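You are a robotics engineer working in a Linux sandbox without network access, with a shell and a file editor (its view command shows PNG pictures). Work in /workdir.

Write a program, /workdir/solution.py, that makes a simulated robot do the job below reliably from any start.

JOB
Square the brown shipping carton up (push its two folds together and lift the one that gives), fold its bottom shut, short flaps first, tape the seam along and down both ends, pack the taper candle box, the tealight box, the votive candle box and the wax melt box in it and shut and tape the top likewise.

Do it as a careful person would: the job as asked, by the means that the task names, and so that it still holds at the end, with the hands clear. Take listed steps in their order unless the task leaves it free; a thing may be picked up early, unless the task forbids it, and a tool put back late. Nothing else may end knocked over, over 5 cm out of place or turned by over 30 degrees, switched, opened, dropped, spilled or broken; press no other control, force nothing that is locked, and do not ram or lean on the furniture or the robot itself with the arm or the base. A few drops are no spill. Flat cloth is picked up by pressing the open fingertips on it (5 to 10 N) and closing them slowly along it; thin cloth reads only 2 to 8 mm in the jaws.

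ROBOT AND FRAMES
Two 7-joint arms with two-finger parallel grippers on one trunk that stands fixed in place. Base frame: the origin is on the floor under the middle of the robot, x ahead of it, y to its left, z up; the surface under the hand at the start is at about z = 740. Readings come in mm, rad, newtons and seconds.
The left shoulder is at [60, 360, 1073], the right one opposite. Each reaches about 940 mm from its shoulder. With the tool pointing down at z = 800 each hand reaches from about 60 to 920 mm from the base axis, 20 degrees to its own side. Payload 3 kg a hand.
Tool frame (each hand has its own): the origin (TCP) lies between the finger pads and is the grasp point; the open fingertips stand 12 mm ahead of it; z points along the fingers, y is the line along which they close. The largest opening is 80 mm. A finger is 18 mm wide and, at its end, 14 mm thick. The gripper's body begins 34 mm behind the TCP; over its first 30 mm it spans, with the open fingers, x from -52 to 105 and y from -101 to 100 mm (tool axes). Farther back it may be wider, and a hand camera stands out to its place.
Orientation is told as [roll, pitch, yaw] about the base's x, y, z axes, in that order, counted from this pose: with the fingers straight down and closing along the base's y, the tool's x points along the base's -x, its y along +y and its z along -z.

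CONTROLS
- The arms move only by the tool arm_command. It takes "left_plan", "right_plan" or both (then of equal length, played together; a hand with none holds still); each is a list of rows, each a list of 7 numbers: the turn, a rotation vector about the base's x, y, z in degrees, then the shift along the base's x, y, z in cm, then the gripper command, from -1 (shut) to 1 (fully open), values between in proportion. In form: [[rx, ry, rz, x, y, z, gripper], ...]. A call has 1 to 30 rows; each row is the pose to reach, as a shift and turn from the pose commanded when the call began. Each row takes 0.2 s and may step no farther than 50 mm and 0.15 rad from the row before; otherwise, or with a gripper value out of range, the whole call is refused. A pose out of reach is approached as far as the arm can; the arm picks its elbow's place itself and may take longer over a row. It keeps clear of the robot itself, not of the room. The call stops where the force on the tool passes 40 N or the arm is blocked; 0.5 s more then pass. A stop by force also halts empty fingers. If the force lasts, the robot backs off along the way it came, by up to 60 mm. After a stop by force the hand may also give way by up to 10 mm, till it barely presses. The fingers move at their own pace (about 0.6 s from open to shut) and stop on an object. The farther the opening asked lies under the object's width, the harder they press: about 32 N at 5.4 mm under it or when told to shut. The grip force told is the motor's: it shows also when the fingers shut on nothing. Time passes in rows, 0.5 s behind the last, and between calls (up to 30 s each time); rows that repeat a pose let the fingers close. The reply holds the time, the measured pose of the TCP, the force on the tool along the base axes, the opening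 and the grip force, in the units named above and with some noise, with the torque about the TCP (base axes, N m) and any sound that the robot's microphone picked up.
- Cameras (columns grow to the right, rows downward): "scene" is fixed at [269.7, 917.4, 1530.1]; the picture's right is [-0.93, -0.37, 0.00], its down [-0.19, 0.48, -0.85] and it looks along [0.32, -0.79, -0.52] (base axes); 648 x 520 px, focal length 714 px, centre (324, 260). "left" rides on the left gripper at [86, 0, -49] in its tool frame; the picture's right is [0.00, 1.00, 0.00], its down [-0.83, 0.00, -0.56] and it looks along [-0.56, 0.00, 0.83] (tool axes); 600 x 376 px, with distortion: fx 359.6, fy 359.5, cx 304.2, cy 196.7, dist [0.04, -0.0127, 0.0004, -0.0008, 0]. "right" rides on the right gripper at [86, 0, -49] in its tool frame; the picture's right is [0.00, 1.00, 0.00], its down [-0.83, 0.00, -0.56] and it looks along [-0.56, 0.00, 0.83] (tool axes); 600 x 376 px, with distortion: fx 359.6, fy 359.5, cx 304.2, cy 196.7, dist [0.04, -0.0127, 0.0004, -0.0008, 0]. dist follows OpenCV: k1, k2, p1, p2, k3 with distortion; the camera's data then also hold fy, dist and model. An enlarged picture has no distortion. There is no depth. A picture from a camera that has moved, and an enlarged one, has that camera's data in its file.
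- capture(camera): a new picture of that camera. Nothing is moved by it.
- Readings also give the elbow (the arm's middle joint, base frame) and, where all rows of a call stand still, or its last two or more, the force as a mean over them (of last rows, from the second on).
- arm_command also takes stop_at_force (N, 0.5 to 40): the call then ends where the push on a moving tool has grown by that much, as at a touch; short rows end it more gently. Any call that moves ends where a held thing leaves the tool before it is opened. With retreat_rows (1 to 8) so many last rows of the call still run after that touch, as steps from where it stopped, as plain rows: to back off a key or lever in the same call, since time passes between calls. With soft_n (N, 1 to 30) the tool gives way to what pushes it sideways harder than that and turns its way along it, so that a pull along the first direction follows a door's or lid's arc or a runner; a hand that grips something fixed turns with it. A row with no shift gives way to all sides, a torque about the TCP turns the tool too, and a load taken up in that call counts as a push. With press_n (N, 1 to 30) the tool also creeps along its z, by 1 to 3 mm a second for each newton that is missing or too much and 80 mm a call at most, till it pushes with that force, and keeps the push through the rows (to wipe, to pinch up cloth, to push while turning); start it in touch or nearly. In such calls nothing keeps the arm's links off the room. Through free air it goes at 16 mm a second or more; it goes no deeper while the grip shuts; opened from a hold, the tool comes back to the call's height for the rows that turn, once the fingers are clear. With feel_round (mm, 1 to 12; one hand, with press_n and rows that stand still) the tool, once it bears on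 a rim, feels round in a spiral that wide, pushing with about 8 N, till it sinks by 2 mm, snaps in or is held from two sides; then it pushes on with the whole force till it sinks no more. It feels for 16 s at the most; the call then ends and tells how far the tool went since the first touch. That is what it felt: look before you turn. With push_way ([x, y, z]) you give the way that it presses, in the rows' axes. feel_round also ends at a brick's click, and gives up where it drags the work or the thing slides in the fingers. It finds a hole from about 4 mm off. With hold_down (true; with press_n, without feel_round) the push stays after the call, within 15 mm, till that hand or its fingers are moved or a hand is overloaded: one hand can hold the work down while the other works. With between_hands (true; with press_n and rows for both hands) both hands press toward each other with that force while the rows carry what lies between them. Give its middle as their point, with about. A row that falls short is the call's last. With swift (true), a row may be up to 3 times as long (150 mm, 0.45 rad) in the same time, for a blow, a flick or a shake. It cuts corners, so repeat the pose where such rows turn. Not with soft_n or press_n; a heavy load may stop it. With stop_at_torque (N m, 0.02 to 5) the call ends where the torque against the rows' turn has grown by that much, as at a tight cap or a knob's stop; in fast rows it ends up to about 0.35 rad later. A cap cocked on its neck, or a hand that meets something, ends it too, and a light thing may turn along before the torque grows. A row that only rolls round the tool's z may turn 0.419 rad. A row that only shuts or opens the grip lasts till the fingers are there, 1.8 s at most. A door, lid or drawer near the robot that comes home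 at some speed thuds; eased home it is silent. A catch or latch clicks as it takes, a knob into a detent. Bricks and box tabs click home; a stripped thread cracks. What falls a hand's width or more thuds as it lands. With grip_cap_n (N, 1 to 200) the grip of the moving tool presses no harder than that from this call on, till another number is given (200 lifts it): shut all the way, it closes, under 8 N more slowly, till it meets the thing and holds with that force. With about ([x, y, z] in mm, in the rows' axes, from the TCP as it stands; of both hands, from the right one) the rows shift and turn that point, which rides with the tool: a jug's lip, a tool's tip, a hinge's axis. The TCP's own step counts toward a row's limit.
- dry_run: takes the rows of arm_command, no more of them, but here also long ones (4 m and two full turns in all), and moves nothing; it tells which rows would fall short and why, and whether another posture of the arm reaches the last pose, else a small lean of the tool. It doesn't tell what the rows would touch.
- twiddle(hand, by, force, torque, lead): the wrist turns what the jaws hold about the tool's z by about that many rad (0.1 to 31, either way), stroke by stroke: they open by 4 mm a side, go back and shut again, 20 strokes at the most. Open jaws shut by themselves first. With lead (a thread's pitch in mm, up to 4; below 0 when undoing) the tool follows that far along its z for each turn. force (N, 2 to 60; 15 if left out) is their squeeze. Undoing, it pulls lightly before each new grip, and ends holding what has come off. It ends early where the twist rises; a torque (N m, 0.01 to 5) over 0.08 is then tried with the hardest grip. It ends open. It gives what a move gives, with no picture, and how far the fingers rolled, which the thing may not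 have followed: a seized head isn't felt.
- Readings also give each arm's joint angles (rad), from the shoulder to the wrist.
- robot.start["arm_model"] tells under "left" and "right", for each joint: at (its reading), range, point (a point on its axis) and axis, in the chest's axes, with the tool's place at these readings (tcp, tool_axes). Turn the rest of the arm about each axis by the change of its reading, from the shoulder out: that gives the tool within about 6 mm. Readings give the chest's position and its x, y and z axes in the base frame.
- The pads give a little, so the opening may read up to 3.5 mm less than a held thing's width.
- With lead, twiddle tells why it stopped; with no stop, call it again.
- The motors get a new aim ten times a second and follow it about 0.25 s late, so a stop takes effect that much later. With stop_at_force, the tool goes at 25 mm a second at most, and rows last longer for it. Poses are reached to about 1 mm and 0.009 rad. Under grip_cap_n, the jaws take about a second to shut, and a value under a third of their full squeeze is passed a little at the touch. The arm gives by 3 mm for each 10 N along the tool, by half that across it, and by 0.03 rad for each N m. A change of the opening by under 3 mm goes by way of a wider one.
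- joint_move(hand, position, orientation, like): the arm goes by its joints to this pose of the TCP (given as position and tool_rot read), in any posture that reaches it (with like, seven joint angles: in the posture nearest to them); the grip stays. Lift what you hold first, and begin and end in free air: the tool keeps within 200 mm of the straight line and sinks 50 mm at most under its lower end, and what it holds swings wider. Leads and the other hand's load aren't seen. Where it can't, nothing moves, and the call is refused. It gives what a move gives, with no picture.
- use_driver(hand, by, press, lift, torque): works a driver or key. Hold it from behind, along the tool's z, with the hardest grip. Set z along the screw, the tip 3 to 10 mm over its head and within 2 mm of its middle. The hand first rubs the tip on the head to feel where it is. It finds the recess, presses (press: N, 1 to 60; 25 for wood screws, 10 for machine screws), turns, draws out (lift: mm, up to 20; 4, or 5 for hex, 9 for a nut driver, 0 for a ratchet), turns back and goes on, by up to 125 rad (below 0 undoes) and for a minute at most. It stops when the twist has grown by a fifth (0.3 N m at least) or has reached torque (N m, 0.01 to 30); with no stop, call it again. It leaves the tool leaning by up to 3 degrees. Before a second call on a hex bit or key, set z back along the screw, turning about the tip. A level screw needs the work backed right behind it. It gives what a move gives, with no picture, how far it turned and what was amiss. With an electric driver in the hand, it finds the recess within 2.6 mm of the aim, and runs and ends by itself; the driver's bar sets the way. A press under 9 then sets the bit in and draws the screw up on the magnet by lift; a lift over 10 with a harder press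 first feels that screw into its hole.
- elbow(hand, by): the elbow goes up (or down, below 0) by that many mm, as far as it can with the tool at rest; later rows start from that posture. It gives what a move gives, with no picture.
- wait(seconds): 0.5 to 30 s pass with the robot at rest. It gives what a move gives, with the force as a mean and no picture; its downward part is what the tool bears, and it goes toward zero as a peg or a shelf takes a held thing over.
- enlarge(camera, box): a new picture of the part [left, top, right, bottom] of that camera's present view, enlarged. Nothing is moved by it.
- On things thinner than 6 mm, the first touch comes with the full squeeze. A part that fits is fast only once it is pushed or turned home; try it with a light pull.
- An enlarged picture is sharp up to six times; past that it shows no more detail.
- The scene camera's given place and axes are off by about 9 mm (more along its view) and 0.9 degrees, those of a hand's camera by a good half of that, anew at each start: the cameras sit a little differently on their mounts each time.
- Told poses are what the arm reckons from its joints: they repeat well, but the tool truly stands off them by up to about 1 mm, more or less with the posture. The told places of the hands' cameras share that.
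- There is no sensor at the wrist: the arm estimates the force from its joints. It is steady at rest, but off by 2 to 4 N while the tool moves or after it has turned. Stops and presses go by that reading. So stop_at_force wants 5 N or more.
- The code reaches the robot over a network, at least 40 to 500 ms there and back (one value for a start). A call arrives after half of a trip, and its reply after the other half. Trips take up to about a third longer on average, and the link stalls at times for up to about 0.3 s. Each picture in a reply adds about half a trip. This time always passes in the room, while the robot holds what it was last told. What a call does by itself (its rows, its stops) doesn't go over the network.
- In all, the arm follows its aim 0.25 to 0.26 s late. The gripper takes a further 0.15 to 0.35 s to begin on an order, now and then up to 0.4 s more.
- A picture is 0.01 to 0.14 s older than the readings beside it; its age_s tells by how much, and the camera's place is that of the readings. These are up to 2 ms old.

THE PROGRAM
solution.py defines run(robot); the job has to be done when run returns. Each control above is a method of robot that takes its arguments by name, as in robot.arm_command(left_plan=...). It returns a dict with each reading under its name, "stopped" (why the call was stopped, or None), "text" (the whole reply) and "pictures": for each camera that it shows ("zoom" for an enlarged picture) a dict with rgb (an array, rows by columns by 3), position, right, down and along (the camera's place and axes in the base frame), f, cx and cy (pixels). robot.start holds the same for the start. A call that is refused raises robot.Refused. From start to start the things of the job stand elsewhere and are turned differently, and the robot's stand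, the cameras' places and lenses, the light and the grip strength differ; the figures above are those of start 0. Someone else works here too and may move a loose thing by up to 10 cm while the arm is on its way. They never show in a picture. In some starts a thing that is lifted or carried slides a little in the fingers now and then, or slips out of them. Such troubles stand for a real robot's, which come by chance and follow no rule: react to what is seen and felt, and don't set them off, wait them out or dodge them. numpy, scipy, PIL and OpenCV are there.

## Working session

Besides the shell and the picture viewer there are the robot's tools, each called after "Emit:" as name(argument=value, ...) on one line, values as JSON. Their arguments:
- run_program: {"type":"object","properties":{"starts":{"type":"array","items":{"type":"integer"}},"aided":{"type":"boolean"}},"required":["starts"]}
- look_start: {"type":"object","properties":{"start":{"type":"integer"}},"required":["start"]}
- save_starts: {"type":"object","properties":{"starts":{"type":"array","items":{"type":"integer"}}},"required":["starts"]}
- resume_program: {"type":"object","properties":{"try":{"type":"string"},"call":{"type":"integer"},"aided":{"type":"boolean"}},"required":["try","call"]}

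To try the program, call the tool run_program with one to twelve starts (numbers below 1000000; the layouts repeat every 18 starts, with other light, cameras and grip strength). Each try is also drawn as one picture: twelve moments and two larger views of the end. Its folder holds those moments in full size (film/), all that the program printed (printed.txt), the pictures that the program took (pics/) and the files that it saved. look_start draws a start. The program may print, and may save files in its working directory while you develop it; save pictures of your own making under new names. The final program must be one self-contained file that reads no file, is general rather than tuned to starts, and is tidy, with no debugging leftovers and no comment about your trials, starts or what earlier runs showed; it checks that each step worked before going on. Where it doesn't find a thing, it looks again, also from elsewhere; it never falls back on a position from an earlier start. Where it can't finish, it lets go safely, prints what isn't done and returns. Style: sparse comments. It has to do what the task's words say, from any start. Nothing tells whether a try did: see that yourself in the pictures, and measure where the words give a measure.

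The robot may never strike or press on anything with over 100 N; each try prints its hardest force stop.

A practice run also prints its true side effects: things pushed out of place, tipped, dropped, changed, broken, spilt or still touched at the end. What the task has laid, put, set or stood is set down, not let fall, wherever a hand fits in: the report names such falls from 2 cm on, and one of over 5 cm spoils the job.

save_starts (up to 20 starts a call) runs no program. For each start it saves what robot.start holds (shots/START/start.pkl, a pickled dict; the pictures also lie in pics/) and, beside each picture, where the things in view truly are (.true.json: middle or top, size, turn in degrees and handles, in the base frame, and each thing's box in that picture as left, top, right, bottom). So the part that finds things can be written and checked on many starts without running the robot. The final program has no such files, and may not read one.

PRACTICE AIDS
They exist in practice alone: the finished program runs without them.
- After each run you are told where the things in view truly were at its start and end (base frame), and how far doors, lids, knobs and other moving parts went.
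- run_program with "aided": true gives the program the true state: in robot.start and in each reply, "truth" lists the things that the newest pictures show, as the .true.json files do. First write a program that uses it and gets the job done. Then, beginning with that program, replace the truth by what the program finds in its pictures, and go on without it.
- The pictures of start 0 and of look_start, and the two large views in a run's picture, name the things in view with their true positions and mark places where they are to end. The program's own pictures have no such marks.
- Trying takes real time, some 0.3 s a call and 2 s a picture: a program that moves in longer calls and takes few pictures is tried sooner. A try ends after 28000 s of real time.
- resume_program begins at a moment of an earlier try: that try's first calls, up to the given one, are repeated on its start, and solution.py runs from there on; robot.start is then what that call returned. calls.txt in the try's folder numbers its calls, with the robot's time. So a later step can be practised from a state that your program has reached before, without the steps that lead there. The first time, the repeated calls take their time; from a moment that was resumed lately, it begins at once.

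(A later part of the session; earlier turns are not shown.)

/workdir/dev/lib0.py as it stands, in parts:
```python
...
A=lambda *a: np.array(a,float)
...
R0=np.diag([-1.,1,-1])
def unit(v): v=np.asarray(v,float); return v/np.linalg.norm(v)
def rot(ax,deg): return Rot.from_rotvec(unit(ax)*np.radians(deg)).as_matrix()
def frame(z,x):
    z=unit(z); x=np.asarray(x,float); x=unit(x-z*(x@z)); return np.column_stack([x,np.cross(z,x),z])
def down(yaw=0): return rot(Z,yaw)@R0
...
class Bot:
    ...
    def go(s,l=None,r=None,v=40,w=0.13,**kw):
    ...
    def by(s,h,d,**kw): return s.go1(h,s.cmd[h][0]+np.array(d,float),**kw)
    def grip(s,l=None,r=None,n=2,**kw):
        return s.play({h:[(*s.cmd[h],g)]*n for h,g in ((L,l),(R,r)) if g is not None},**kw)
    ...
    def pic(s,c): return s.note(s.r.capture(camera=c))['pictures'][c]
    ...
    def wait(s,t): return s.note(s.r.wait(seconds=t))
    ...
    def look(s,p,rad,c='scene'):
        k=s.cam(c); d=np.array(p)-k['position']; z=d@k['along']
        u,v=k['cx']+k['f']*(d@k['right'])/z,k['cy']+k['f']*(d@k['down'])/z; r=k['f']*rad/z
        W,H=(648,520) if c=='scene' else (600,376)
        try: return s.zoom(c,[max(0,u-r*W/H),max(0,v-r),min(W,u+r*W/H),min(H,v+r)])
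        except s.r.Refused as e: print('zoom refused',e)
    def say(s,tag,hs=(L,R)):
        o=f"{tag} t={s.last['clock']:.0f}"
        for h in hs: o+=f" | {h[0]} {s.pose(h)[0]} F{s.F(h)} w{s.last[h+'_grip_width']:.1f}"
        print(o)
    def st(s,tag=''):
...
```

Emit:
resume_program(try="007_start4", call=13, aided=true)

```text
start 4: the program crashed; ended at 26 s after 6 calls; force stops 0; side effects: order carton right is still touched; picture: runs/008_start4/film.png
truly, at the start (base frame, mm): brown shipping carton middle [530.0, 105.0, 742.0], turned -90.0 degrees; taper candle box middle [564.0, -319.0, 753.0], turned 118.0 degrees; brown shipping carton inside top [485.0, 105.0, 828.0], turned -90.0 degrees; tealight box middle [818.0, -17.0, 757.0], turned 93.0 degrees; votive candle box middle [725.0, -66.0, 761.0], turned -173.0 degrees; wax melt box middle [702.0, -293.0, 754.0], turned 58.0 degrees; brown shipping carton left wall middle [530.0, 140.0, 749.0], turned to 2.0 degrees (shut 90.0, open 0.0); brown shipping carton left bottom flap middle [440.0, 140.0, 749.0], turned to 0.0 degrees (shut 90.0, open 0.0); brown shipping carton front bottom flap middle [436.0, 105.0, 742.0], turned to 0.0 degrees (shut 90.0, open 0.0); brown shipping carton left top flap middle [620.0, 140.0, 749.0], turned to 0.0 degrees (shut 90.0, open 0.0); brown shipping carton front top flap middle [624.0, 105.0, 742.0], turned to 0.0 degrees (shut 90.0, open 0.0); brown shipping carton back wall middle [530.0, -65.0, 752.0], turned to 178.0 degrees (shut 90.0, open 0.0); brown shipping carton back bottom flap middle [436.0, -65.0, 752.0], turned to 0.0 degrees (shut 90.0, open 0.0); red tape gun middle [754.0, 271.0, 769.0], turned -80.0 degrees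; brown shipping carton back top flap middle [624.0, -65.0, 752.0], turned to 0.0 degrees (shut 90.0, open 0.0); brown shipping carton right top flap middle [620.0, -100.0, 745.0], turned to -0.0 degrees (shut 90.0, open 0.0)
truly, at the end (base frame, mm): brown shipping carton middle [530.0, 113.0, 784.0], turned -90.0 degrees; brown shipping carton inside top [486.0, 144.0, 865.0], turned -90.0 degrees; tealight box middle [818.0, -17.0, 757.0], turned 93.0 degrees; votive candle box middle [725.0, -66.0, 761.0], turned -173.0 degrees; brown shipping carton right wall middle [530.0, -77.0, 860.0], turned to 3.1 degrees (shut 90.0, open 0.0); brown shipping carton back wall middle [530.0, -41.0, 856.0], turned to 176.9 degrees (shut 90.0, open 0.0); brown shipping carton right bottom flap middle [440.0, -77.0, 860.0], turned to -0.0 degrees (shut 90.0, open 0.0); brown shipping carton left wall middle [530.0, 149.0, 779.0], turned to 3.1 degrees (shut 90.0, open 0.0); brown shipping carton back bottom flap middle [436.0, -41.0, 856.0], turned to 0.1 degrees (shut 90.0, open 0.0); brown shipping carton back top flap middle [624.0, -41.0, 856.0], turned to 0.2 degrees (shut 90.0, open 0.0); brown shipping carton left bottom flap middle [440.0, 149.0, 779.0], turned to 0.6 degrees (shut 90.0, open 0.0); brown shipping carton left top flap middle [620.0, 149.0, 779.0], turned to 0.8 degrees (shut 90.0, open 0.0); brown shipping carton front bottom flap middle [436.0, 113.0, 784.0], turned to -0.3 degrees (shut 90.0, open 0.0); brown shipping carton front top flap middle [624.0, 113.0, 784.0], turned to -0.4 degrees (shut 90.0, open 0.0); red tape gun middle [754.0, 271.0, 769.0], turned -80.0 degrees
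truly, parts that move: brown shipping carton left wall turns from 90 (shut) to 0 (open) degrees: 2 at the start, 2 to 3.1 on the way, 3.1 at the end; brown shipping carton left bottom flap turns from 90 (shut) to 0 (open) degrees: 0 at the start, 0 to 0.6 on the way, 0.6 at the end; brown shipping carton front bottom flap turns from 90 (shut) to 0 (open) degrees: 0 at the start, -0.3 to 0 on the way, -0.3 at the end; brown shipping carton left top flap turns from 90 (shut) to 0 (open) degrees: 0 at the start, 0 to 0.8 on the way, 0.8 at the end; brown shipping carton front top flap turns from 90 (shut) to 0 (open) degrees: 0 at the start, -0.4 to 0 on the way, -0.4 at the end; brown shipping carton back wall turns from 90 (shut) to 0 (open) degrees: 178 at the start, 176.9 to 178 on the way, 176.9 at the end; brown shipping carton back bottom flap turns from 90 (shut) to 0 (open) degrees: 0 at the start, 0 to 0.1 on the way, 0.1 at the end; brown shipping carton back top flap turns from 90 (shut) to 0 (open) degrees: 0 at the start, 0 to 0.2 on the way, 0.2 at the end
sq t=18 | l [530.4 187.7 935.8] F[2.4 7.2 1.1] w79.9 | r [ 530.7 -147.5  935.4] F[-1.6 -9.5 -0.9] w79.9
    C[531, 88, 898]y-90t2 kb=0 kt=0 kw=177 fb=0 ft=0 lb=0 lt=0 lw=3 rb=0 rw=3 gun[754, 271, 769]y-80t0
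[530.  197.5 921.4] [ 0.  -0.7 -0.7] 38.02402313122186 [ 530.  -155.3  919.5] [ 0.   0.6 -0.8] 38.02402313122186
   !! ['heard: thud']
45 t=21 | l [529.9 195.4 921.6] F[ 2.1 -0.7  0.4] w38.5 | r [ 529.4 -153.8  919.1] F[-0.9 -0.4 -0.3] w38.1
    C[530, 83, 790]y-90t24 in[486, 118, 870]y-90 lb=1 lt=1
60 t=24 | l [530.  185.  915.5] F[ 2.7 -1.4  2.7] w37.4 | r [ 529.1 -143.1  913. ] F[-1.8 -2.2 -3.3] w37.4
    C[530, 104, 786]y-90t22 in[486, 137, 867]y-90
   !! ['the right forearm leant on something, up to 15 N', 'stopped in row 5 (right hand): the arm was blocked (forearm on something outside); the commanded pose is now the measured one']
75 t=26 | l [530.9 179.3 913.9] F[ 1.6 -1.5  2.8] w41.4 | r [ 530.1 -137.8  910.7] F[-1.3 -1.2 -3.7] w44.4
    C[530, 113, 784]y-90t21 in[486, 144, 865]y-90
Traceback (most recent call last):
  File "solution.py", line 124, in run
    sweep(b,c,p,q,int(abs(q[0]-p[0])/2)); p=q; b.say(q[0]); b.st()
    ~~~~~^^^^^^^^^^^^^^^^^^^^^^^^^^^^^^^
  File "solution.py", line 113, in sweep
    b.play({L:[r[0] for r in rows],R:[r[1] for r in rows]})
    ~~~~~~^^^^^^^^^^^^^^^^^^^^^^^^^^^^^^^^^^^^^^^^^^^^^^^^^
  File "solution.py", line 39, in play
    rep=s.note(s.r.arm_command(**args,**kw))
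               ~~~~~~~~~~~~~~~^^^^^^^^^^^^^
Refused: row 1 steps farther than a row can; nothing moved
```

```bash
cd /workdir
cat > dev/e2.py <<'EOF'
def run(robot):
    b=Bot(robot)
    c=A(530,105,740); u=-Y; ax=np.cross(u,Z)
    def stop(s,z,tilt):
        Q=rot(ax,tilt)@frame(-Z,-u)
        return (c+u*s+Z*z-Q@A(9,0,12),Q)
    def hook(s,z,tilt):
        Q=rot(ax,-tilt)@R0
        return (c+u*s+Z*z-Q@A(0,-40,12),Q)
    b.grip(l=50)
    b.go(l=stop(-150,100,0),r=hook(305,100,12)); b.go(l=stop(-150,1,0),r=hook(305,4,12),v=15); b.pic('scene')
    b.go(l=stop(-139,1,0),r=hook(291,4,12),v=3); b.say('touch'); b.st()
    b.go(l=stop(-135,1,0),r=hook(286,4,12),v=1); b.say('touch'); b.st()
    for a in (10,20,35,50,65,80,90):
        t=np.radians(a); k=np.clip((a-25)/55,0,1)
        b.go(l=stop(-135,1+10*k*k,36*k),r=hook(120+170*np.cos(t)-4+6*k,3+170*np.sin(t)-5-14*k,12),v=4); b.say(a); b.st()
    b.look(c+Z*80,250); b.pic(L); b.pic(R)
EOF
./b dev/e2.py
cat > dev/kin.py <<'EOF'
import pickle, numpy as np
exec(open('/workdir/dev/lib0.py').read())
M=pickle.load(open('/workdir/shots/0/start.pkl','rb'))['arm_model']
def rod(a,t):
    K=np.array([[0,-a[2],a[1]],[a[2],0,-a[0]],[-a[1],a[0],0]]); return np.eye(3)+np.sin(t)*K+(1-np.cos(t))*K@K
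def fk(h,q):
    m=M[h]; Q=np.eye(3); t=A(0,0,1073); P=[];AX=[]
    for i in range(7):
        a=unit(m['axis'][i]); p=np.array(m['point'][i]); P.append(Q@p+t); AX.append(Q@a)
        S=rod(a,q[i]-m['at'][i]); t=t+Q@(p-S@p); Q=Q@S
    return Q@np.array(m['tcp'])+t,Q@np.array(m['tool_axes']).T,np.array(P),np.array(AX)
def ik(h,p,Q,q,it=60,mid=0.05):
    q=np.array(q,float); rg=np.array(M[h]['range'])
    for k in range(it):
        t,S,P,AX=fk(h,q); e=np.r_[(p-t)/300,Rot.from_matrix(Q@S.T).as_rotvec()]
        J=np.vstack([np.cross(AX,t-P).T/300,AX.T]); Ji=J.T@np.linalg.inv(J@J.T+1e-3*np.eye(6))
        x=(q-rg.mean(1))/(rg[:,1]-rg[:,0])*2
        dq=Ji@e-(mid if k<it*0.7 else 0)*(np.eye(7)-Ji@J)@(x**5); q=np.clip(q+dq*min(1,0.3/max(1e-9,abs(dq).max())),rg[:,0],rg[:,1])
    return q,np.linalg.norm(e)
EOF
python3 - <<'EOF'
exec(open('/workdir/dev/kin.py').read())
s=pickle.load(open('/workdir/shots/0/start.pkl','rb'))
def hit(k,u,v,z):
    d=np.array(k['along'])+np.array(k['right'])*(u-k['cx'])/k['f']+np.array(k['down'])*(v-k['cy'])/k['f']; p=np.array(k['position']); return p+d*(z-p[2])/d[2]
print(hit(s['pictures']['right'],50,62,740),hit(s['pictures']['right'],168,370,740))
s=pickle.load(open('/workdir/shots/4/start.pkl','rb'))
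print(hit(s['pictures']['scene'],1176-648,721-520,740),hit(s['pictures']['scene'],1062-648,1038-520,740))
EOF
```

```text
[ 442.4 -591.7  740. ] [ 972.2 -590.6  740. ]
[ 333.9 -515.8  740. ] [316.5 357.5 740. ]
```

Emit:
run_program(starts=[4], aided=true)

```text
start 4: the program ran to its end; ended at 29 s after 16 calls; force stops 1, the hardest at 40 N; side effects: order carton right is still touched; order carton left is still touched; picture: runs/009_start4/film.png
truly, at the start (base frame, mm): brown shipping carton middle [530.0, 105.0, 742.0], turned -90.0 degrees; taper candle box middle [564.0, -319.0, 753.0], turned 118.0 degrees; brown shipping carton inside top [485.0, 105.0, 828.0], turned -90.0 degrees; tealight box middle [818.0, -17.0, 757.0], turned 93.0 degrees; votive candle box middle [725.0, -66.0, 761.0], turned -173.0 degrees; wax melt box middle [702.0, -293.0, 754.0], turned 58.0 degrees; brown shipping carton left wall middle [530.0, 140.0, 749.0], turned to 2.0 degrees (shut 90.0, open 0.0); brown shipping carton left bottom flap middle [440.0, 140.0, 749.0], turned to 0.0 degrees (shut 90.0, open 0.0); brown shipping carton front bottom flap middle [436.0, 105.0, 742.0], turned to 0.0 degrees (shut 90.0, open 0.0); brown shipping carton left top flap middle [620.0, 140.0, 749.0], turned to 0.0 degrees (shut 90.0, open 0.0); brown shipping carton front top flap middle [624.0, 105.0, 742.0], turned to 0.0 degrees (shut 90.0, open 0.0); brown shipping carton back wall middle [530.0, -65.0, 752.0], turned to 178.0 degrees (shut 90.0, open 0.0); brown shipping carton back bottom flap middle [436.0, -65.0, 752.0], turned to 0.0 degrees (shut 90.0, open 0.0); red tape gun middle [754.0, 271.0, 769.0], turned -80.0 degrees; brown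 shipping carton back top flap middle [624.0, -65.0, 752.0], turned to 0.0 degrees (shut 90.0, open 0.0); brown shipping carton right top flap middle [620.0, -100.0, 745.0], turned to -0.0 degrees (shut 90.0, open 0.0)
truly, at the end (base frame, mm): brown shipping carton middle [531.0, 107.0, 744.0], turned -90.0 degrees; tealight box middle [818.0, -17.0, 757.0], turned 93.0 degrees; votive candle box middle [725.0, -66.0, 761.0], turned -173.0 degrees; brown shipping carton left wall middle [530.0, 228.0, 829.0], turned to 88.6 degrees (shut 90.0, open 0.0); brown shipping carton back wall middle [531.0, 106.0, 917.0], turned to 91.4 degrees (shut 90.0, open 0.0); brown shipping carton right wall middle [532.0, -16.0, 833.0], turned to 88.6 degrees (shut 90.0, open 0.0); brown shipping carton left top flap middle [620.0, 229.0, 829.0], turned to 0.0 degrees (shut 90.0, open 0.0); brown shipping carton left bottom flap middle [441.0, 227.0, 829.0], turned to 0.0 degrees (shut 90.0, open 0.0); brown shipping carton back top flap middle [625.0, 106.0, 917.0], turned to 0.0 degrees (shut 90.0, open 0.0); brown shipping carton back bottom flap middle [438.0, 105.0, 917.0], turned to 0.0 degrees (shut 90.0, open 0.0); brown shipping carton right bottom flap middle [443.0, -16.0, 832.0], turned to -0.0 degrees (shut 90.0, open 0.0); brown shipping carton front top flap middle [625.0, 108.0, 744.0], turned to 0.1 degrees (shut 90.0, open 0.0); brown shipping carton front bottom flap middle [438.0, 106.0, 744.0], turned to 0.2 degrees (shut 90.0, open 0.0); red tape gun middle [754.0, 271.0, 769.0], turned -80.0 degrees
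truly, parts that move: brown shipping carton left wall turns from 90 (shut) to 0 (open) degrees: 2 at the start, 2 to 89.9 on the way, 88.6 at the end; brown shipping carton left bottom flap turns from 90 (shut) to 0 (open) degrees: 0 at the start, 0 to 0 on the way, 0 at the end; brown shipping carton front bottom flap turns from 90 (shut) to 0 (open) degrees: 0 at the start, 0 to 0.2 on the way, 0.2 at the end; brown shipping carton left top flap turns from 90 (shut) to 0 (open) degrees: 0 at the start, 0 to 0 on the way, 0 at the end; brown shipping carton front top flap turns from 90 (shut) to 0 (open) degrees: 0 at the start, 0 to 0.1 on the way, 0.1 at the end; brown shipping carton back wall turns from 90 (shut) to 0 (open) degrees: 178 at the start, 90.1 to 178 on the way, 91.4 at the end; brown shipping carton back bottom flap turns from 90 (shut) to 0 (open) degrees: 0 at the start, 0 to 0 on the way, 0 at the end; brown shipping carton back top flap turns from 90 (shut) to 0 (open) degrees: 0 at the start, 0 to 0 on the way, 0 at the end
touch t=8 | l [529.8 235.3 753.2] F[ 0.1  3.  -0.2] w50.0 | r [ 529.9 -149.5  763.9] F[-1.4 -1.3 -1. ] w79.9
    C[530, 105, 742]y-90t0 kb=0 kt=0 kw=178 fb=0 ft=0 in[485, 105, 828]y-90 lb=0 lt=0 lw=2 rt=0 gun[754, 271, 769]y-80t0
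touch t=10 | l [530.2 234.4 753.4] F[-0.8  9.9  2.2] w50.0 | r [ 530.8 -147.   763.6] F[-0.5 -6.9 -0.8] w79.9
    
10 t=12 | l [530.3 234.8 753.4] F[ 0.2 11.1  1.5] w50.0 | r [ 530.5 -145.3  787.8] F[ -2.  -10.8  -0.7] w79.9
    C[530, 106, 749]y-90t3 in[485, 111, 835]y-90
20 t=14 | l [530.3 236.5 753.2] F[-0.6 16.   2.4] w50.0 | r [ 531.3 -140.1  816.4] F[ -1.3 -17.2  -0.1] w79.9
    C[530, 108, 757]y-90t7 in[486, 119, 843]y-90
35 t=17 | l [529.4 243.3 752.8] F[-0.8 29.2 -1.8] w50.0 | r [ 532.5 -126.7  855. ] F[ -1.8 -30.9   4.6] w79.9
    C[530, 116, 769]y-89t13 in[485, 135, 854]y-89
50 t=20 | l [530.1 237.  756.6] F[-0.4  7.9 -2.4] w50.0 | r [530.9 -88.3 883.4] F[-0.6 -7.6  2.5] w79.9
    C[530, 105, 745]y-90t2 kw=128 in[486, 102, 832]y-90 lw=52
65 t=23 | l [530.4 239.9 759.5] F[-1.1  8.5 -5.8] w50.0 | r [531.7 -52.2 906.8] F[-1.1 -9.9  9.7] w79.9
    C[531, 106, 747]y-90t3 kw=113 in[486, 102, 834]y-90 lw=67
   off right [ 2.1 -0.7 10.7] 0.026
80 t=26 | l [529.8 241.2 764.1] F[-1.   4.1 -6.5] w50.0 | r [532.1 -10.6 922.2] F[-4.  -7.9 19.4] w79.9
    C[531, 106, 751]y-90t4 kw=97 in[486, 100, 837]y-90 lw=83
   !! ['stopped in row 8 (right hand): the force on the tool passed its limit at 40 N (the readings are from after the stop); the commanded pose is now the measured one']
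90 t=28 | l [530.7 245.2 763.6] F[-0.6  3.6  0. ] w50.0 | r [531.5  19.8 920.8] F[-1.5 -3.1 -0.9] w79.9
    C[531, 107, 742]y-90t0 kw=90 in[486, 106, 829]y-90 lw=90
```

```bash
cd /workdir; cat > dev/e3.py <<'EOF'
def run(robot):
    b=Bot(robot)
    c=A(530,105,740); u=-Y; ax=np.cross(u,Z)
    b.pic('scene'); b.st(); b.say(0)
    p=b.cmd[R][0]+Z*3
    for a in (92,95,100,90,80,70,60,50):
        t=np.radians(a)
        rep=b.go(r=p+170*(u*np.cos(t)+Z*(np.sin(t)-1)*(a>90)),v=3); b.say(a); b.st()
    b.wait(20); b.st()
    b.look(c+Z*80,250)
EOF
./b dev/e3.py
```

```text
(no output)
```

Emit:
resume_program(try="009_start4", call=16, aided=true)

```text
start 4: the program ran to its end; ended at 67 s after 12 calls; force stops 1, the hardest at 40 N; side effects: none; picture: runs/010_start4/film.png
truly, at the start (base frame, mm): brown shipping carton middle [530.0, 105.0, 742.0], turned -90.0 degrees; taper candle box middle [564.0, -319.0, 753.0], turned 118.0 degrees; brown shipping carton inside top [485.0, 105.0, 828.0], turned -90.0 degrees; tealight box middle [818.0, -17.0, 757.0], turned 93.0 degrees; votive candle box middle [725.0, -66.0, 761.0], turned -173.0 degrees; wax melt box middle [702.0, -293.0, 754.0], turned 58.0 degrees; brown shipping carton left wall middle [530.0, 140.0, 749.0], turned to 2.0 degrees (shut 90.0, open 0.0); brown shipping carton left bottom flap middle [440.0, 140.0, 749.0], turned to 0.0 degrees (shut 90.0, open 0.0); brown shipping carton front bottom flap middle [436.0, 105.0, 742.0], turned to 0.0 degrees (shut 90.0, open 0.0); brown shipping carton left top flap middle [620.0, 140.0, 749.0], turned to 0.0 degrees (shut 90.0, open 0.0); brown shipping carton front top flap middle [624.0, 105.0, 742.0], turned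 to 0.0 degrees (shut 90.0, open 0.0); brown shipping carton back wall middle [530.0, -65.0, 752.0], turned to 178.0 degrees (shut 90.0, open 0.0); brown shipping carton back bottom flap middle [436.0, -65.0, 752.0], turned to 0.0 degrees (shut 90.0, open 0.0); red tape gun middle [754.0, 271.0, 769.0], turned -80.0 degrees; brown shipping carton back top flap middle [624.0, -65.0, 752.0], turned to 0.0 degrees (shut 90.0, open 0.0); brown shipping carton right top flap middle [620.0, -100.0, 745.0], turned to -0.0 degrees (shut 90.0, open 0.0)
truly, at the end (base frame, mm): brown shipping carton middle [532.0, 110.0, 742.0], turned -90.0 degrees; taper candle box middle [564.0, -319.0, 753.0], turned 118.0 degrees; brown shipping carton inside top [487.0, 110.0, 828.0], turned -90.0 degrees; tealight box middle [818.0, -17.0, 757.0], turned 93.0 degrees; votive candle box middle [725.0, -66.0, 761.0], turned -173.0 degrees; wax melt box middle [702.0, -293.0, 754.0], turned 58.0 degrees; brown shipping carton left wall middle [532.0, 169.0, 803.0], turned to 42.5 degrees (shut 90.0, open 0.0); brown shipping carton back wall middle [532.0, -15.0, 860.0], turned to 137.5 degrees (shut 90.0, open 0.0); brown shipping carton left bottom flap middle [442.0, 168.0, 803.0], turned to 0.0 degrees (shut 90.0, open 0.0); brown shipping carton left top flap middle [621.0, 169.0, 803.0], turned to 0.0 degrees (shut 90.0, open 0.0); brown shipping carton right wall middle [532.0, -74.0, 800.0], turned to 42.5 degrees (shut 90.0, open 0.0); brown shipping carton back top flap middle [626.0, -15.0, 860.0], turned to 0.0 degrees (shut 90.0, open 0.0); brown shipping carton back bottom flap middle [438.0, -16.0, 860.0], turned to 0.0 degrees (shut 90.0, open 0.0); brown shipping carton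 right top flap middle [622.0, -74.0, 800.0], turned to -0.0 degrees (shut 90.0, open 0.0); brown shipping carton right bottom flap middle [442.0, -74.0, 800.0], turned to -0.0 degrees (shut 90.0, open 0.0); brown shipping carton front bottom flap middle [438.0, 110.0, 742.0], turned to 0.2 degrees (shut 90.0, open 0.0)
truly, parts that move: brown shipping carton left wall turns from 90 (shut) to 0 (open) degrees: 2 at the start, 2 to 110.6 on the way, 42.5 at the end; brown shipping carton left bottom flap turns from 90 (shut) to 0 (open) degrees: 0 at the start, 0 to 0 on the way, 0 at the end; brown shipping carton front bottom flap turns from 90 (shut) to 0 (open) degrees: 0 at the start, 0 to 0.2 on the way, 0.2 at the end; brown shipping carton left top flap turns from 90 (shut) to 0 (open) degrees: 0 at the start, 0 to 0 on the way, 0 at the end; brown shipping carton front top flap turns from 90 (shut) to 0 (open) degrees: 0 at the start, 0 to 0.1 on the way, 0.1 at the end; brown shipping carton back wall turns from 90 (shut) to 0 (open) degrees: 178 at the start, 69.4 to 178 on the way, 137.5 at the end; brown shipping carton back bottom flap turns from 90 (shut) to 0 (open) degrees: 0 at the start, 0 to 0 on the way, 0 at the end; brown shipping carton back top flap turns from 90 (shut) to 0 (open) degrees: 0 at the start, 0 to 0 on the way, 0 at the end
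    C[531, 107, 744]y-90t1 kb=0 kt=0 kw=91 fb=0 ft=0 in[487, 108, 830]y-90 lb=0 lt=0 lw=89 rb=0 rw=89 gun[754, 271, 769]y-80t0
0 t=29 | l [530.4 245.1 763.9] F[0.4 4.3 0.1] w50.0 | r [532.5  18.8 924.1] F[-1.3 -1.  -1.3] w79.9
92 t=30 | l [530.7 246.2 763.6] F[-0.5  6.4  1.1] w50.0 | r [532.6  24.4 927.1] F[-0.2 -5.  -0.7] w79.9
    C[532, 104, 745]y-89t2 kw=89 in[487, 106, 832]y-89 lw=91 rw=91
95 t=31 | l [530.6 246.  763.3] F[ 0.4  5.9 -0.7] w50.0 | r [533.   32.8 927.2] F[-0.7 -5.4  0.2] w79.9
    C[532, 93, 747]y-89t2 kw=82 in[487, 95, 833]y-89 lw=98 rw=98
100 t=33 | l [530.7 246.  762.9] F[ 0.9  5.4 -1.3] w50.0 | r [533.5  47.9 925. ] F[-1.  -5.2 -0.6] w79.9
    C[533, 74, 753]y-89t2 kw=69 in[488, 77, 840]y-89 lw=111 rw=111
90 t=36 | l [530.8 245.  763.4] F[ 0.   1.3 -0.5] w50.0 | r [532.4  19.  927.5] F[-1.4 -0.1 -1. ] w79.9
    C[532, 106, 745]y-90t2 kw=92 in[487, 108, 832]y-90 lw=88 rw=88
80 t=38 | l [530.7 244.9 763.3] F[-0.2  2.6 -0.3] w50.0 | r [532.7  -9.5 927.4] F[-0.7 -0.2 -0.2] w79.9
    C[532, 109, 742]y-90t0 kw=101 in[487, 109, 828]y-90 lw=79 rw=79
70 t=41 | l [530.7 244.9 763.3] F[-0.8  1.9  0.1] w50.0 | r [533.  -38.6 927.3] F[-1.8  0.5 -0.3] w79.9
    C[532, 110, 742]y-90t0 kw=138 in[487, 110, 828]y-90 lw=42 rw=42
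60 t=43 | l [530.7 244.9 763.3] F[-0.8  2.6 -0.4] w50.0 | r [532.8 -65.6 927.1] F[-1.3 -0.1 -0.5] w79.9
    
50 t=46 | l [530.8 245.  763.3] F[-1.4  2.1 -0.3] w50.0 | r [533.1 -89.9 927.2] F[-0.4  0.7  0.2] w79.9
```

```bash
cd /workdir; cat > dev/e3.py <<'EOF'
def run(robot):
    b=Bot(robot)
    c=A(530,105,740); u=-Y; ax=np.cross(u,Z)
    b.pic('scene'); b.st()
    p=b.cmd[R][0]-Z*7
    b.go(r=p,v=2); b.say(0,[R])
    b.go(l=[b.cmd[L][0]+Y*60+Z*30,b.cmd[L][0]+Y*200+Z*150]); b.st()
    def arc(a0,a1,up=0):
        b.go(r=[p+170*(u*np.cos(t)+Z*(np.sin(t)-1))+Z*up for t in np.radians(np.linspace(a0,a1,int(abs(a1-a0)/2)+1)[1:])]); b.say(a1,[R]); b.st()
    arc(90,105); arc(105,120,2); arc(120,130,3); arc(130,140,3); arc(140,150,3)
    arc(150,120,8); arc(120,100,8); arc(100,90,8); arc(90,80,8); arc(80,70,8); arc(70,55,8)
    b.wait(20); b.st()
EOF
./b dev/e3.py
```

```text
(no output)
```

Emit:
resume_program(try="009_start4", call=16, aided=true)

```text
start 4: the program ran to its end; ended at 72 s after 15 calls; force stops 2, the hardest at 44 N; side effects: order carton back is still touched; picture: runs/011_start4/film.png
truly, at the start (base frame, mm): brown shipping carton middle [530.0, 105.0, 742.0], turned -90.0 degrees; taper candle box middle [564.0, -319.0, 753.0], turned 118.0 degrees; brown shipping carton inside top [485.0, 105.0, 828.0], turned -90.0 degrees; tealight box middle [818.0, -17.0, 757.0], turned 93.0 degrees; votive candle box middle [725.0, -66.0, 761.0], turned -173.0 degrees; wax melt box middle [702.0, -293.0, 754.0], turned 58.0 degrees; brown shipping carton left wall middle [530.0, 140.0, 749.0], turned to 2.0 degrees (shut 90.0, open 0.0); brown shipping carton left bottom flap middle [440.0, 140.0, 749.0], turned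 to 0.0 degrees (shut 90.0, open 0.0); brown shipping carton front bottom flap middle [436.0, 105.0, 742.0], turned to 0.0 degrees (shut 90.0, open 0.0); brown shipping carton left top flap middle [620.0, 140.0, 749.0], turned to 0.0 degrees (shut 90.0, open 0.0); brown shipping carton front top flap middle [624.0, 105.0, 742.0], turned to 0.0 degrees (shut 90.0, open 0.0); brown shipping carton back wall middle [530.0, -65.0, 752.0], turned to 178.0 degrees (shut 90.0, open 0.0); brown shipping carton back bottom flap middle [436.0, -65.0, 752.0], turned to 0.0 degrees (shut 90.0, open 0.0); red tape gun middle [754.0, 271.0, 769.0], turned -80.0 degrees; brown shipping carton back top flap middle [624.0, -65.0, 752.0], turned to 0.0 degrees (shut 90.0, open 0.0); brown shipping carton right top flap middle [620.0, -100.0, 745.0], turned to -0.0 degrees (shut 90.0, open 0.0)
truly, at the end (base frame, mm): brown shipping carton middle [536.0, 136.0, 742.0], turned -90.0 degrees; tealight box middle [818.0, -17.0, 757.0], turned 93.0 degrees; votive candle box middle [725.0, -66.0, 761.0], turned -173.0 degrees; wax melt box middle [702.0, -293.0, 754.0], turned 58.0 degrees; brown shipping carton right wall middle [535.0, -33.0, 813.0], turned to 55.9 degrees (shut 90.0, open 0.0); brown shipping carton back wall middle [535.0, 41.0, 886.0], turned to 124.1 degrees (shut 90.0, open 0.0); brown shipping carton right bottom flap middle [445.0, -33.0, 813.0], turned to -0.0 degrees (shut 90.0, open 0.0); brown shipping carton back bottom flap middle [441.0, 41.0, 886.0], turned to 0.0 degrees (shut 90.0, open 0.0); brown shipping carton back top flap middle [629.0, 40.0, 886.0], turned to 0.0 degrees (shut 90.0, open 0.0); brown shipping carton left wall middle [536.0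, 210.0, 815.0], turned to 55.9 degrees (shut 90.0, open 0.0); brown shipping carton left bottom flap middle [446.0, 210.0, 815.0], turned to 0.0 degrees (shut 90.0, open 0.0); brown shipping carton left top flap middle [626.0, 210.0, 815.0], turned to 0.0 degrees (shut 90.0, open 0.0); brown shipping carton front bottom flap middle [442.0, 137.0, 742.0], turned to 0.2 degrees (shut 90.0, open 0.0); brown shipping carton front top flap middle [629.0, 136.0, 742.0], turned to 0.1 degrees (shut 90.0, open 0.0); red tape gun middle [754.0, 271.0, 769.0], turned -80.0 degrees
truly, parts that move: brown shipping carton left wall turns from 90 (shut) to 0 (open) degrees: 2 at the start, 2 to 135 on the way, 55.9 at the end; brown shipping carton left bottom flap turns from 90 (shut) to 0 (open) degrees: 0 at the start, 0 to 0 on the way, 0 at the end; brown shipping carton front bottom flap turns from 90 (shut) to 0 (open) degrees: 0 at the start, 0 to 0.2 on the way, 0.2 at the end; brown shipping carton left top flap turns from 90 (shut) to 0 (open) degrees: 0 at the start, 0 to 0 on the way, 0 at the end; brown shipping carton front top flap turns from 90 (shut) to 0 (open) degrees: 0 at the start, 0 to 0.1 on the way, 0.1 at the end; brown shipping carton back wall turns from 90 (shut) to 0 (open) degrees: 178 at the start, 45 to 178 on the way, 124.1 at the end; brown shipping carton back bottom flap turns from 90 (shut) to 0 (open) degrees: 0 at the start, 0 to 0 on the way, 0 at the end; brown shipping carton back top flap turns from 90 (shut) to 0 (open) degrees: 0 at the start, 0 to 0 on the way, 0 at the end
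    C[531, 107, 744]y-90t1 kb=0 kt=0 kw=91 fb=0 ft=0 lb=0 lt=0 lw=89 rb=0 rw=89 gun[754, 271, 769]y-80t0
0 t=30 | r [532.6  19.8 920.7] F[-2.9 -3.1  8. ] w79.9
    C[532, 107, 742]y-90t0 kw=90 lw=90 rw=90
105 t=34 | r [532.8  64.2 914. ] F[-1.3 -1.4  4.5] w79.9
    C[532, 107, 742]y-89t0 kw=74 lw=106 rw=106
120 t=36 | r [532.1 104.2 896.5] F[-0.2 -2.   0.8] w79.9
    C[532, 111, 742]y-90t0 kw=59 lw=121 rw=121
130 t=38 | r [532.6 128.7 881. ] F[-0.6 -2.2  0.8] w79.9
    C[532, 117, 742]y-90t0 kw=50 lw=130 rw=130
   off right [ 2.8 -1.2 12. ] 0.015
140 t=40 | r [535.3 147.8 871.5] F[ -3.7 -10.9  22.6] w79.9
    C[535, 127, 742]y-90t0 kw=45 lw=135 rw=135
   !! ['stopped in row 2 (right hand): the force on the tool passed its limit at 44 N (the readings are from after the stop); the commanded pose is now the measured one']
150 t=41 | r [536.6 150.5 872.3] F[-2.5 -1.4  5. ] w79.9
    C[536, 129, 742]y-90t0
   !! ['stopped in row 3 (right hand): the force on the tool passed its limit at 44 N (the readings are from after the stop); the commanded pose is now the measured one']
120 t=42 | r [538.9 158.2 872.7] F[-1.4 -2.5  5.6] w79.9
    C[537, 137, 742]y-90t0
100 t=45 | r [532.5  48.2 921.4] F[-1.1  0.7 -0.4] w79.9
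    C[534, 125, 742]y-89t0 kw=85 lw=95 rw=95
90 t=46 | r [531.8  18.5 923.5] F[-0.7  0.6 -0.7] w79.9
    kw=94 lw=86 rw=86
80 t=48 | r [532.1 -11.3 921.5] F[-0.8  0.7  0.5] w79.9
    kw=95 lw=85 rw=85
70 t=50 | r [532.4 -40.  915.7] F[-2.   0.   3.9] w79.9
    kw=105 lw=75 rw=75
55 t=52 | r [532.  -79.2 893. ] F[-1.8 -0.1  1.1] w79.9
    C[536, 136, 742]y-90t0 kw=124 lw=56 rw=56
```

```bash
cd /workdir; cat > dev/e3.py <<'EOF'
def run(robot):
    b=Bot(robot)
    c=A(530,105,740); u=-Y; ax=np.cross(u,Z)
    b.pic('scene'); b.st()
    p=b.cmd[R][0]-Z*7
    b.go(r=p,v=2)
    b.go(l=[b.cmd[L][0]+Y*60+Z*30,b.cmd[L][0]+Y*200+Z*150])
    def arc(a0,a1,up=0):
        b.go(r=[p+170*(u*np.cos(t)+Z*(np.sin(t)-1))+Z*up for t in np.radians(np.linspace(a0,a1,int(abs(a1-a0)/2)+1)[1:])]); b.st(a1)
    arc(90,105); arc(105,120,1); arc(120,131,1)
    arc(131,110,3); arc(110,95,5); arc(95,90,8)
    for k in range(6):
        b.by(R,u*10,v=3); b.st('back')
    b.wait(20); b.st()
    b.by(R,Z*40,v=3); b.st('up')
    b.wait(30); b.st()
EOF
./b dev/e3.py
```

```text
(no output)
```

Emit:
resume_program(try="009_start4", call=16, aided=true)

```text
start 4: the program ran to its end; ended at 108 s after 18 calls; force stops 0; side effects: none; picture: runs/012_start4/film.png
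truly, at the start (base frame, mm): brown shipping carton middle [530.0, 105.0, 742.0], turned -90.0 degrees; taper candle box middle [564.0, -319.0, 753.0], turned 118.0 degrees; brown shipping carton inside top [485.0, 105.0, 828.0], turned -90.0 degrees; tealight box middle [818.0, -17.0, 757.0], turned 93.0 degrees; votive candle box middle [725.0, -66.0, 761.0], turned -173.0 degrees; wax melt box middle [702.0, -293.0, 754.0], turned 58.0 degrees; brown shipping carton left wall middle [530.0, 140.0, 749.0], turned to 2.0 degrees (shut 90.0, open 0.0); brown shipping carton left bottom flap middle [440.0, 140.0, 749.0], turned to 0.0 degrees (shut 90.0, open 0.0); brown shipping carton front bottom flap middle [436.0, 105.0, 742.0], turned to 0.0 degrees (shut 90.0, open 0.0); brown shipping carton left top flap middle [620.0, 140.0, 749.0], turned to 0.0 degrees (shut 90.0, open 0.0); brown shipping carton front top flap middle [624.0, 105.0, 742.0], turned to 0.0 degrees (shut 90.0, open 0.0); brown shipping carton back wall middle [530.0, -65.0, 752.0], turned to 178.0 degrees (shut 90.0, open 0.0); brown shipping carton back bottom flap middle [436.0, -65.0, 752.0], turned to 0.0 degrees (shut 90.0, open 0.0); red tape gun middle [754.0, 271.0, 769.0], turned -80.0 degrees; brown shipping carton back top flap middle [624.0, -65.0, 752.0], turned to 0.0 degrees (shut 90.0, open 0.0); brown shipping carton right top flap middle [620.0, -100.0, 745.0], turned to -0.0 degrees (shut 90.0, open 0.0)
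truly, at the end (base frame, mm): brown shipping carton middle [532.0, 117.0, 742.0], turned -90.0 degrees; tealight box middle [818.0, -17.0, 757.0], turned 93.0 degrees; votive candle box middle [725.0, -66.0, 761.0], turned -173.0 degrees; wax melt box middle [702.0, -293.0, 754.0], turned 58.0 degrees; brown shipping carton back wall middle [532.0, 56.0, 904.0], turned to 110.9 degrees (shut 90.0, open 0.0); brown shipping carton right wall middle [533.0, -35.0, 823.0], turned to 69.1 degrees (shut 90.0, open 0.0); brown shipping carton back bottom flap middle [438.0, 56.0, 904.0], turned to 0.0 degrees (shut 90.0, open 0.0); brown shipping carton back top flap middle [626.0, 57.0, 904.0], turned to 0.0 degrees (shut 90.0, open 0.0); brown shipping carton right bottom flap middle [443.0, -36.0, 822.0], turned to -0.0 degrees (shut 90.0, open 0.0); brown shipping carton right top flap middle [623.0, -35.0, 822.0], turned to -0.0 degrees (shut 90.0, open 0.0); brown shipping carton left wall middle [531.0, 208.0, 824.0], turned to 69.1 degrees (shut 90.0, open 0.0); brown shipping carton left top flap middle [621.0, 209.0, 824.0], turned to 0.0 degrees (shut 90.0, open 0.0); brown shipping carton left bottom flap middle [441.0, 208.0, 824.0], turned to 0.0 degrees (shut 90.0, open 0.0); brown shipping carton front bottom flap middle [438.0, 116.0, 742.0], turned to 0.2 degrees (shut 90.0, open 0.0); brown shipping carton front top flap middle [626.0, 117.0, 742.0], turned to 0.1 degrees (shut 90.0, open 0.0); red tape gun middle [754.0, 271.0, 769.0], turned -80.0 degrees
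truly, parts that move: brown shipping carton left wall turns from 90 (shut) to 0 (open) degrees: 2 at the start, 2 to 132.7 on the way, 69.1 at the end; brown shipping carton left bottom flap turns from 90 (shut) to 0 (open) degrees: 0 at the start, 0 to 0 on the way, 0 at the end; brown shipping carton front bottom flap turns from 90 (shut) to 0 (open) degrees: 0 at the start, 0 to 0.2 on the way, 0.2 at the end; brown shipping carton left top flap turns from 90 (shut) to 0 (open) degrees: 0 at the start, 0 to 0 on the way, 0 at the end; brown shipping carton front top flap turns from 90 (shut) to 0 (open) degrees: 0 at the start, 0 to 0.1 on the way, 0.1 at the end; brown shipping carton back wall turns from 90 (shut) to 0 (open) degrees: 178 at the start, 47.3 to 178 on the way, 110.9 at the end; brown shipping carton back bottom flap turns from 90 (shut) to 0 (open) degrees: 0 at the start, 0 to 0 on the way, 0 at the end; brown shipping carton back top flap turns from 90 (shut) to 0 (open) degrees: 0 at the start, 0 to 0 on the way, 0 at the end
    C[531, 107, 744]y-90t1 kb=0 kt=0 kw=91 fb=0 ft=0 lb=0 lt=0 lw=89 rb=0 rw=89 gun[754, 271, 769]y-80t0
   105 C[532, 107, 742]y-89t0 kw=74 lw=106 rw=106
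   120 C[531, 110, 742]y-90t0 kw=58 lw=122 rw=122
   131 C[532, 115, 742]y-90t0 kw=47 lw=133 rw=133
   110 C[532, 116, 742]y-90t0 kw=70 lw=110 rw=110
   95 kw=88 lw=92 rw=92
   90 kw=94 lw=86 rw=86
   back kw=97 lw=83 rw=83
   back C[532, 117, 742]y-90t0 kw=101 lw=79 rw=79
   back kw=104 lw=76 rw=76
   back kw=107 lw=73 rw=73
   back kw=111 lw=69 rw=69
   back 
    
   up
```

```bash
cd /workdir
cat > dev/vis.py <<'EOF'
import numpy as np, cv2, json
def load(f):
    k=json.load(open(f[:-4]+'.json')); k={a:(np.array(b) if isinstance(b,list) else b) for a,b in k.items()}
    k['rgb']=cv2.imread(f)[:,:,::-1].copy(); return k
def project(k,P):
    d=np.asarray(P,float)-k['position']; z=d@k['along']; x=d@k['right']/z; y=d@k['down']/z
    if 'dist' in k:
        k1,k2,p1,p2,k3=k['dist']; r=x*x+y*y; r=np.minimum(r,2.5); s=1+k1*r+k2*r*r+k3*r**3
        x,y=x*s+2*p1*x*y+p2*(r+2*x*x),y*s+p1*(r+2*y*y)+2*p2*x*y
    return np.stack([k['cx']+k['f']*x,k['cy']+k.get('fy',k['f'])*y],-1)
def ray(k,u,v):
    K=np.array([[k['f'],0,k['cx']],[0,k.get('fy',k['f']),k['cy']],[0,0,1.]])
    x,y=cv2.undistortPoints(np.array([[[u,v]]],float),K,np.array(k.get('dist',np.zeros(5)),float))[0,0]
    return k['along']+x*k['right']+y*k['down']
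def hit(k,u,v,o,n=(0,0,1)):
    d=ray(k,u,v); n=np.array(n,float); return k['position']+d*((np.array(o)-k['position'])@n)/(d@n)
def rect(k,o,a,b,ra,rb,s=2,grid=20):
    U,V=np.meshgrid(np.arange(ra[0],ra[1],1/s),np.arange(rb[0],rb[1],1/s))
    m=project(k,np.array(o)+U[...,None]*np.array(a)+V[...,None]*np.array(b)).astype(np.float32)
    im=cv2.remap(k['rgb'],m[...,0],m[...,1],cv2.INTER_CUBIC)
    if grid:
        for x in range(int(np.ceil(ra[0]/grid))*grid,ra[1],grid):
            cv2.putText(im,str(x),(int((x-ra[0])*s)-8,10),0,0.33,(0,0,255))
            for y in range(int(np.ceil(rb[0]/grid))*grid,rb[1],grid):
                cv2.putText(im,str(y),(0,int((y-rb[0])*s)+3),0,0.33,(0,0,255)); cv2.circle(im,(int((x-ra[0])*s),int((y-rb[0])*s)),1,(0,255,255),-1)
    return im
def save(im,f='/workdir/v/m.png'): cv2.imwrite(f,im[:,:,::-1] if im.ndim==3 else im)
EOF
cat > dev/g1.py <<'EOF'
def run(robot):
    b=Bot(robot)
    c=A(754,271,769); e=rot(Z,-80)@X; n=np.cross(Z,e)
    Q=rot(Y,34)@down(0); t=c+e*130-n*40
    b.go(l=(A(t[0],t[1],940)-Q@A(86,0,-49),Q)); b.pic(L); b.look(t+Z*25,40,L)
    Q=frame(-Z,-e); g=c-e*52-n*17
    b.go(l=(g+Z*100,Q)); b.pic(L); b.go(l=g,v=15); b.wait(1); b.say('at',[L]); print(b.last['left_moment'])
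    b.grip(l=0); print(b.last['left_gripper_force']); b.pic(L)
    b.by(L,Z*30,v=4); b.wait(1); b.say('up',[L]); print(b.last['left_moment']); b.st()
    b.wait(10); b.st(); b.pic(L); b.look(c,170)
EOF
./b dev/g1.py
```

```text
(no output)
```

Emit:
run_program(starts=[4], aided=true)

```text
start 4: the program ran to its end; ended at 27 s after 14 calls; force stops 0; side effects: order gun is still touched; picture: runs/013_start4/film.png
truly, at the start (base frame, mm): brown shipping carton middle [530.0, 105.0, 742.0], turned -90.0 degrees; taper candle box middle [564.0, -319.0, 753.0], turned 118.0 degrees; brown shipping carton inside top [485.0, 105.0, 828.0], turned -90.0 degrees; tealight box middle [818.0, -17.0, 757.0], turned 93.0 degrees; votive candle box middle [725.0, -66.0, 761.0], turned -173.0 degrees; wax melt box middle [702.0, -293.0, 754.0], turned 58.0 degrees; brown shipping carton left wall middle [530.0, 140.0, 749.0], turned to 2.0 degrees (shut 90.0, open 0.0); brown shipping carton left bottom flap middle [440.0, 140.0, 749.0], turned to 0.0 degrees (shut 90.0, open 0.0); brown shipping carton front bottom flap middle [436.0, 105.0, 742.0], turned to 0.0 degrees (shut 90.0, open 0.0); brown shipping carton left top flap middle [620.0, 140.0, 749.0], turned to 0.0 degrees (shut 90.0, open 0.0); brown shipping carton front top flap middle [624.0, 105.0, 742.0], turned to 0.0 degrees (shut 90.0, open 0.0); brown shipping carton back wall middle [530.0, -65.0, 752.0], turned to 178.0 degrees (shut 90.0, open 0.0); brown shipping carton back bottom flap middle [436.0, -65.0, 752.0], turned to 0.0 degrees (shut 90.0, open 0.0); red tape gun middle [754.0, 271.0, 769.0], turned -80.0 degrees; brown shipping carton back top flap middle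 [624.0, -65.0, 752.0], turned to 0.0 degrees (shut 90.0, open 0.0); brown shipping carton right top flap middle [620.0, -100.0, 745.0], turned to -0.0 degrees (shut 90.0, open 0.0)
truly, at the end (base frame, mm): brown shipping carton middle [530.0, 105.0, 742.0], turned -90.0 degrees; taper candle box middle [564.0, -319.0, 753.0], turned 118.0 degrees; brown shipping carton inside top [485.0, 105.0, 828.0], turned -90.0 degrees; tealight box middle [818.0, -17.0, 757.0], turned 93.0 degrees; votive candle box middle [725.0, -66.0, 761.0], turned -173.0 degrees; wax melt box middle [702.0, -293.0, 754.0], turned 58.0 degrees; red tape gun middle [754.0, 271.0, 791.0], turned -80.0 degrees; brown shipping carton left top flap middle [620.0, 140.0, 749.0], turned to 0.0 degrees (shut 90.0, open 0.0); brown shipping carton front top flap middle [624.0, 105.0, 742.0], turned to 0.0 degrees (shut 90.0, open 0.0); brown shipping carton left wall middle [530.0, 140.0, 749.0], turned to 2.0 degrees (shut 90.0, open 0.0); brown shipping carton left bottom flap middle [440.0, 140.0, 749.0], turned to 0.0 degrees (shut 90.0, open 0.0); brown shipping carton front bottom flap middle [436.0, 105.0, 742.0], turned to 0.0 degrees (shut 90.0, open 0.0); brown shipping carton right top flap middle [620.0, -100.0, 745.0], turned to -0.0 degrees (shut 90.0, open 0.0); brown shipping carton back top flap middle [624.0, -65.0, 752.0], turned to 0.0 degrees (shut 90.0, open 0.0); carton leaflet middle [1019.0, 20.0, 873.0], turned -90.0 degrees; brown shipping carton back wall middle [530.0, -65.0, 752.0], turned to 178.0 degrees (shut 90.0, open 0.0)
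truly, parts that move: brown shipping carton left wall turns from 90 (shut) to 0 (open) degrees: 2 at the start, 2 to 2 on the way, 2 at the end; brown shipping carton left bottom flap turns from 90 (shut) to 0 (open) degrees: 0 at the start, 0 to 0 on the way, 0 at the end; brown shipping carton front bottom flap turns from 90 (shut) to 0 (open) degrees: 0 at the start, 0 to 0 on the way, 0 at the end; brown shipping carton left top flap turns from 90 (shut) to 0 (open) degrees: 0 at the start, 0 to 0 on the way, 0 at the end; brown shipping carton front top flap turns from 90 (shut) to 0 (open) degrees: 0 at the start, 0 to 0 on the way, 0 at the end; brown shipping carton back wall turns from 90 (shut) to 0 (open) degrees: 178 at the start, 178 to 178 on the way, 178 at the end; brown shipping carton back bottom flap turns from 90 (shut) to 0 (open) degrees: 0 at the start, 0 to 0 on the way, 0 at the end; brown shipping carton back top flap turns from 90 (shut) to 0 (open) degrees: 0 at the start, 0 to 0 on the way, 0 at the end
   !! ['left hand out of reach, approached as far as the arm can: row 8 (row 8: the arm is stretched; short by 22.0 mm and 0.035 rad)']
   off left [-51.    8.2  24.9] 0.105
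at t=10 | l [728.2 318.5 769.4] F[-0.1  2.1  0.4] w79.9
[-0.11, -0.1, -0.12]
22.3
up t=16 | l [728.1 318.5 799.7] F[-0.3  1.4 -3.6] w21.8
[0.04, 0.21, -0.31]
    C[530, 105, 742]y-90t0 kt=0 kw=178 fb=0 ft=0 in[485, 105, 828]y-90 lb=0 lt=0 lw=2 rt=0 gun[754, 271, 791]y-80t9
```

```bash
cd /workdir; ls runs/013_start4/pics/*.png | xargs -n1 basename | tr '\n' ' '; python3 - <<'EOF'
exec(open('/workdir/dev/vis.py').read())
import glob
F=sorted(glob.glob('/workdir/runs/013_start4/pics/*.png'))
e=np.array([.1736,-.9848,0]); n=np.array([.9848,.1736,0])
a=rect(load('/workdir/runs/004_start4/pics/002_left.png'),[754,271,795],-e,n,(-170,170),(-80,80),2.5)
b=rect(load(F[4]),[754,271,795],-e,n,(-170,-90),(-80,0),5,10)
c=np.hstack([cv2.resize(load(F[i])['rgb'],(625,400)) for i in(-2,-1)])
save(np.vstack([np.hstack([a,b]),c]))
EOF
```

```text
000_left.png 000_right.png 000_scene.png 002_left.png 003_zoom.png 006_left.png 011_left.png 016_left.png 017_zoom.png 
```

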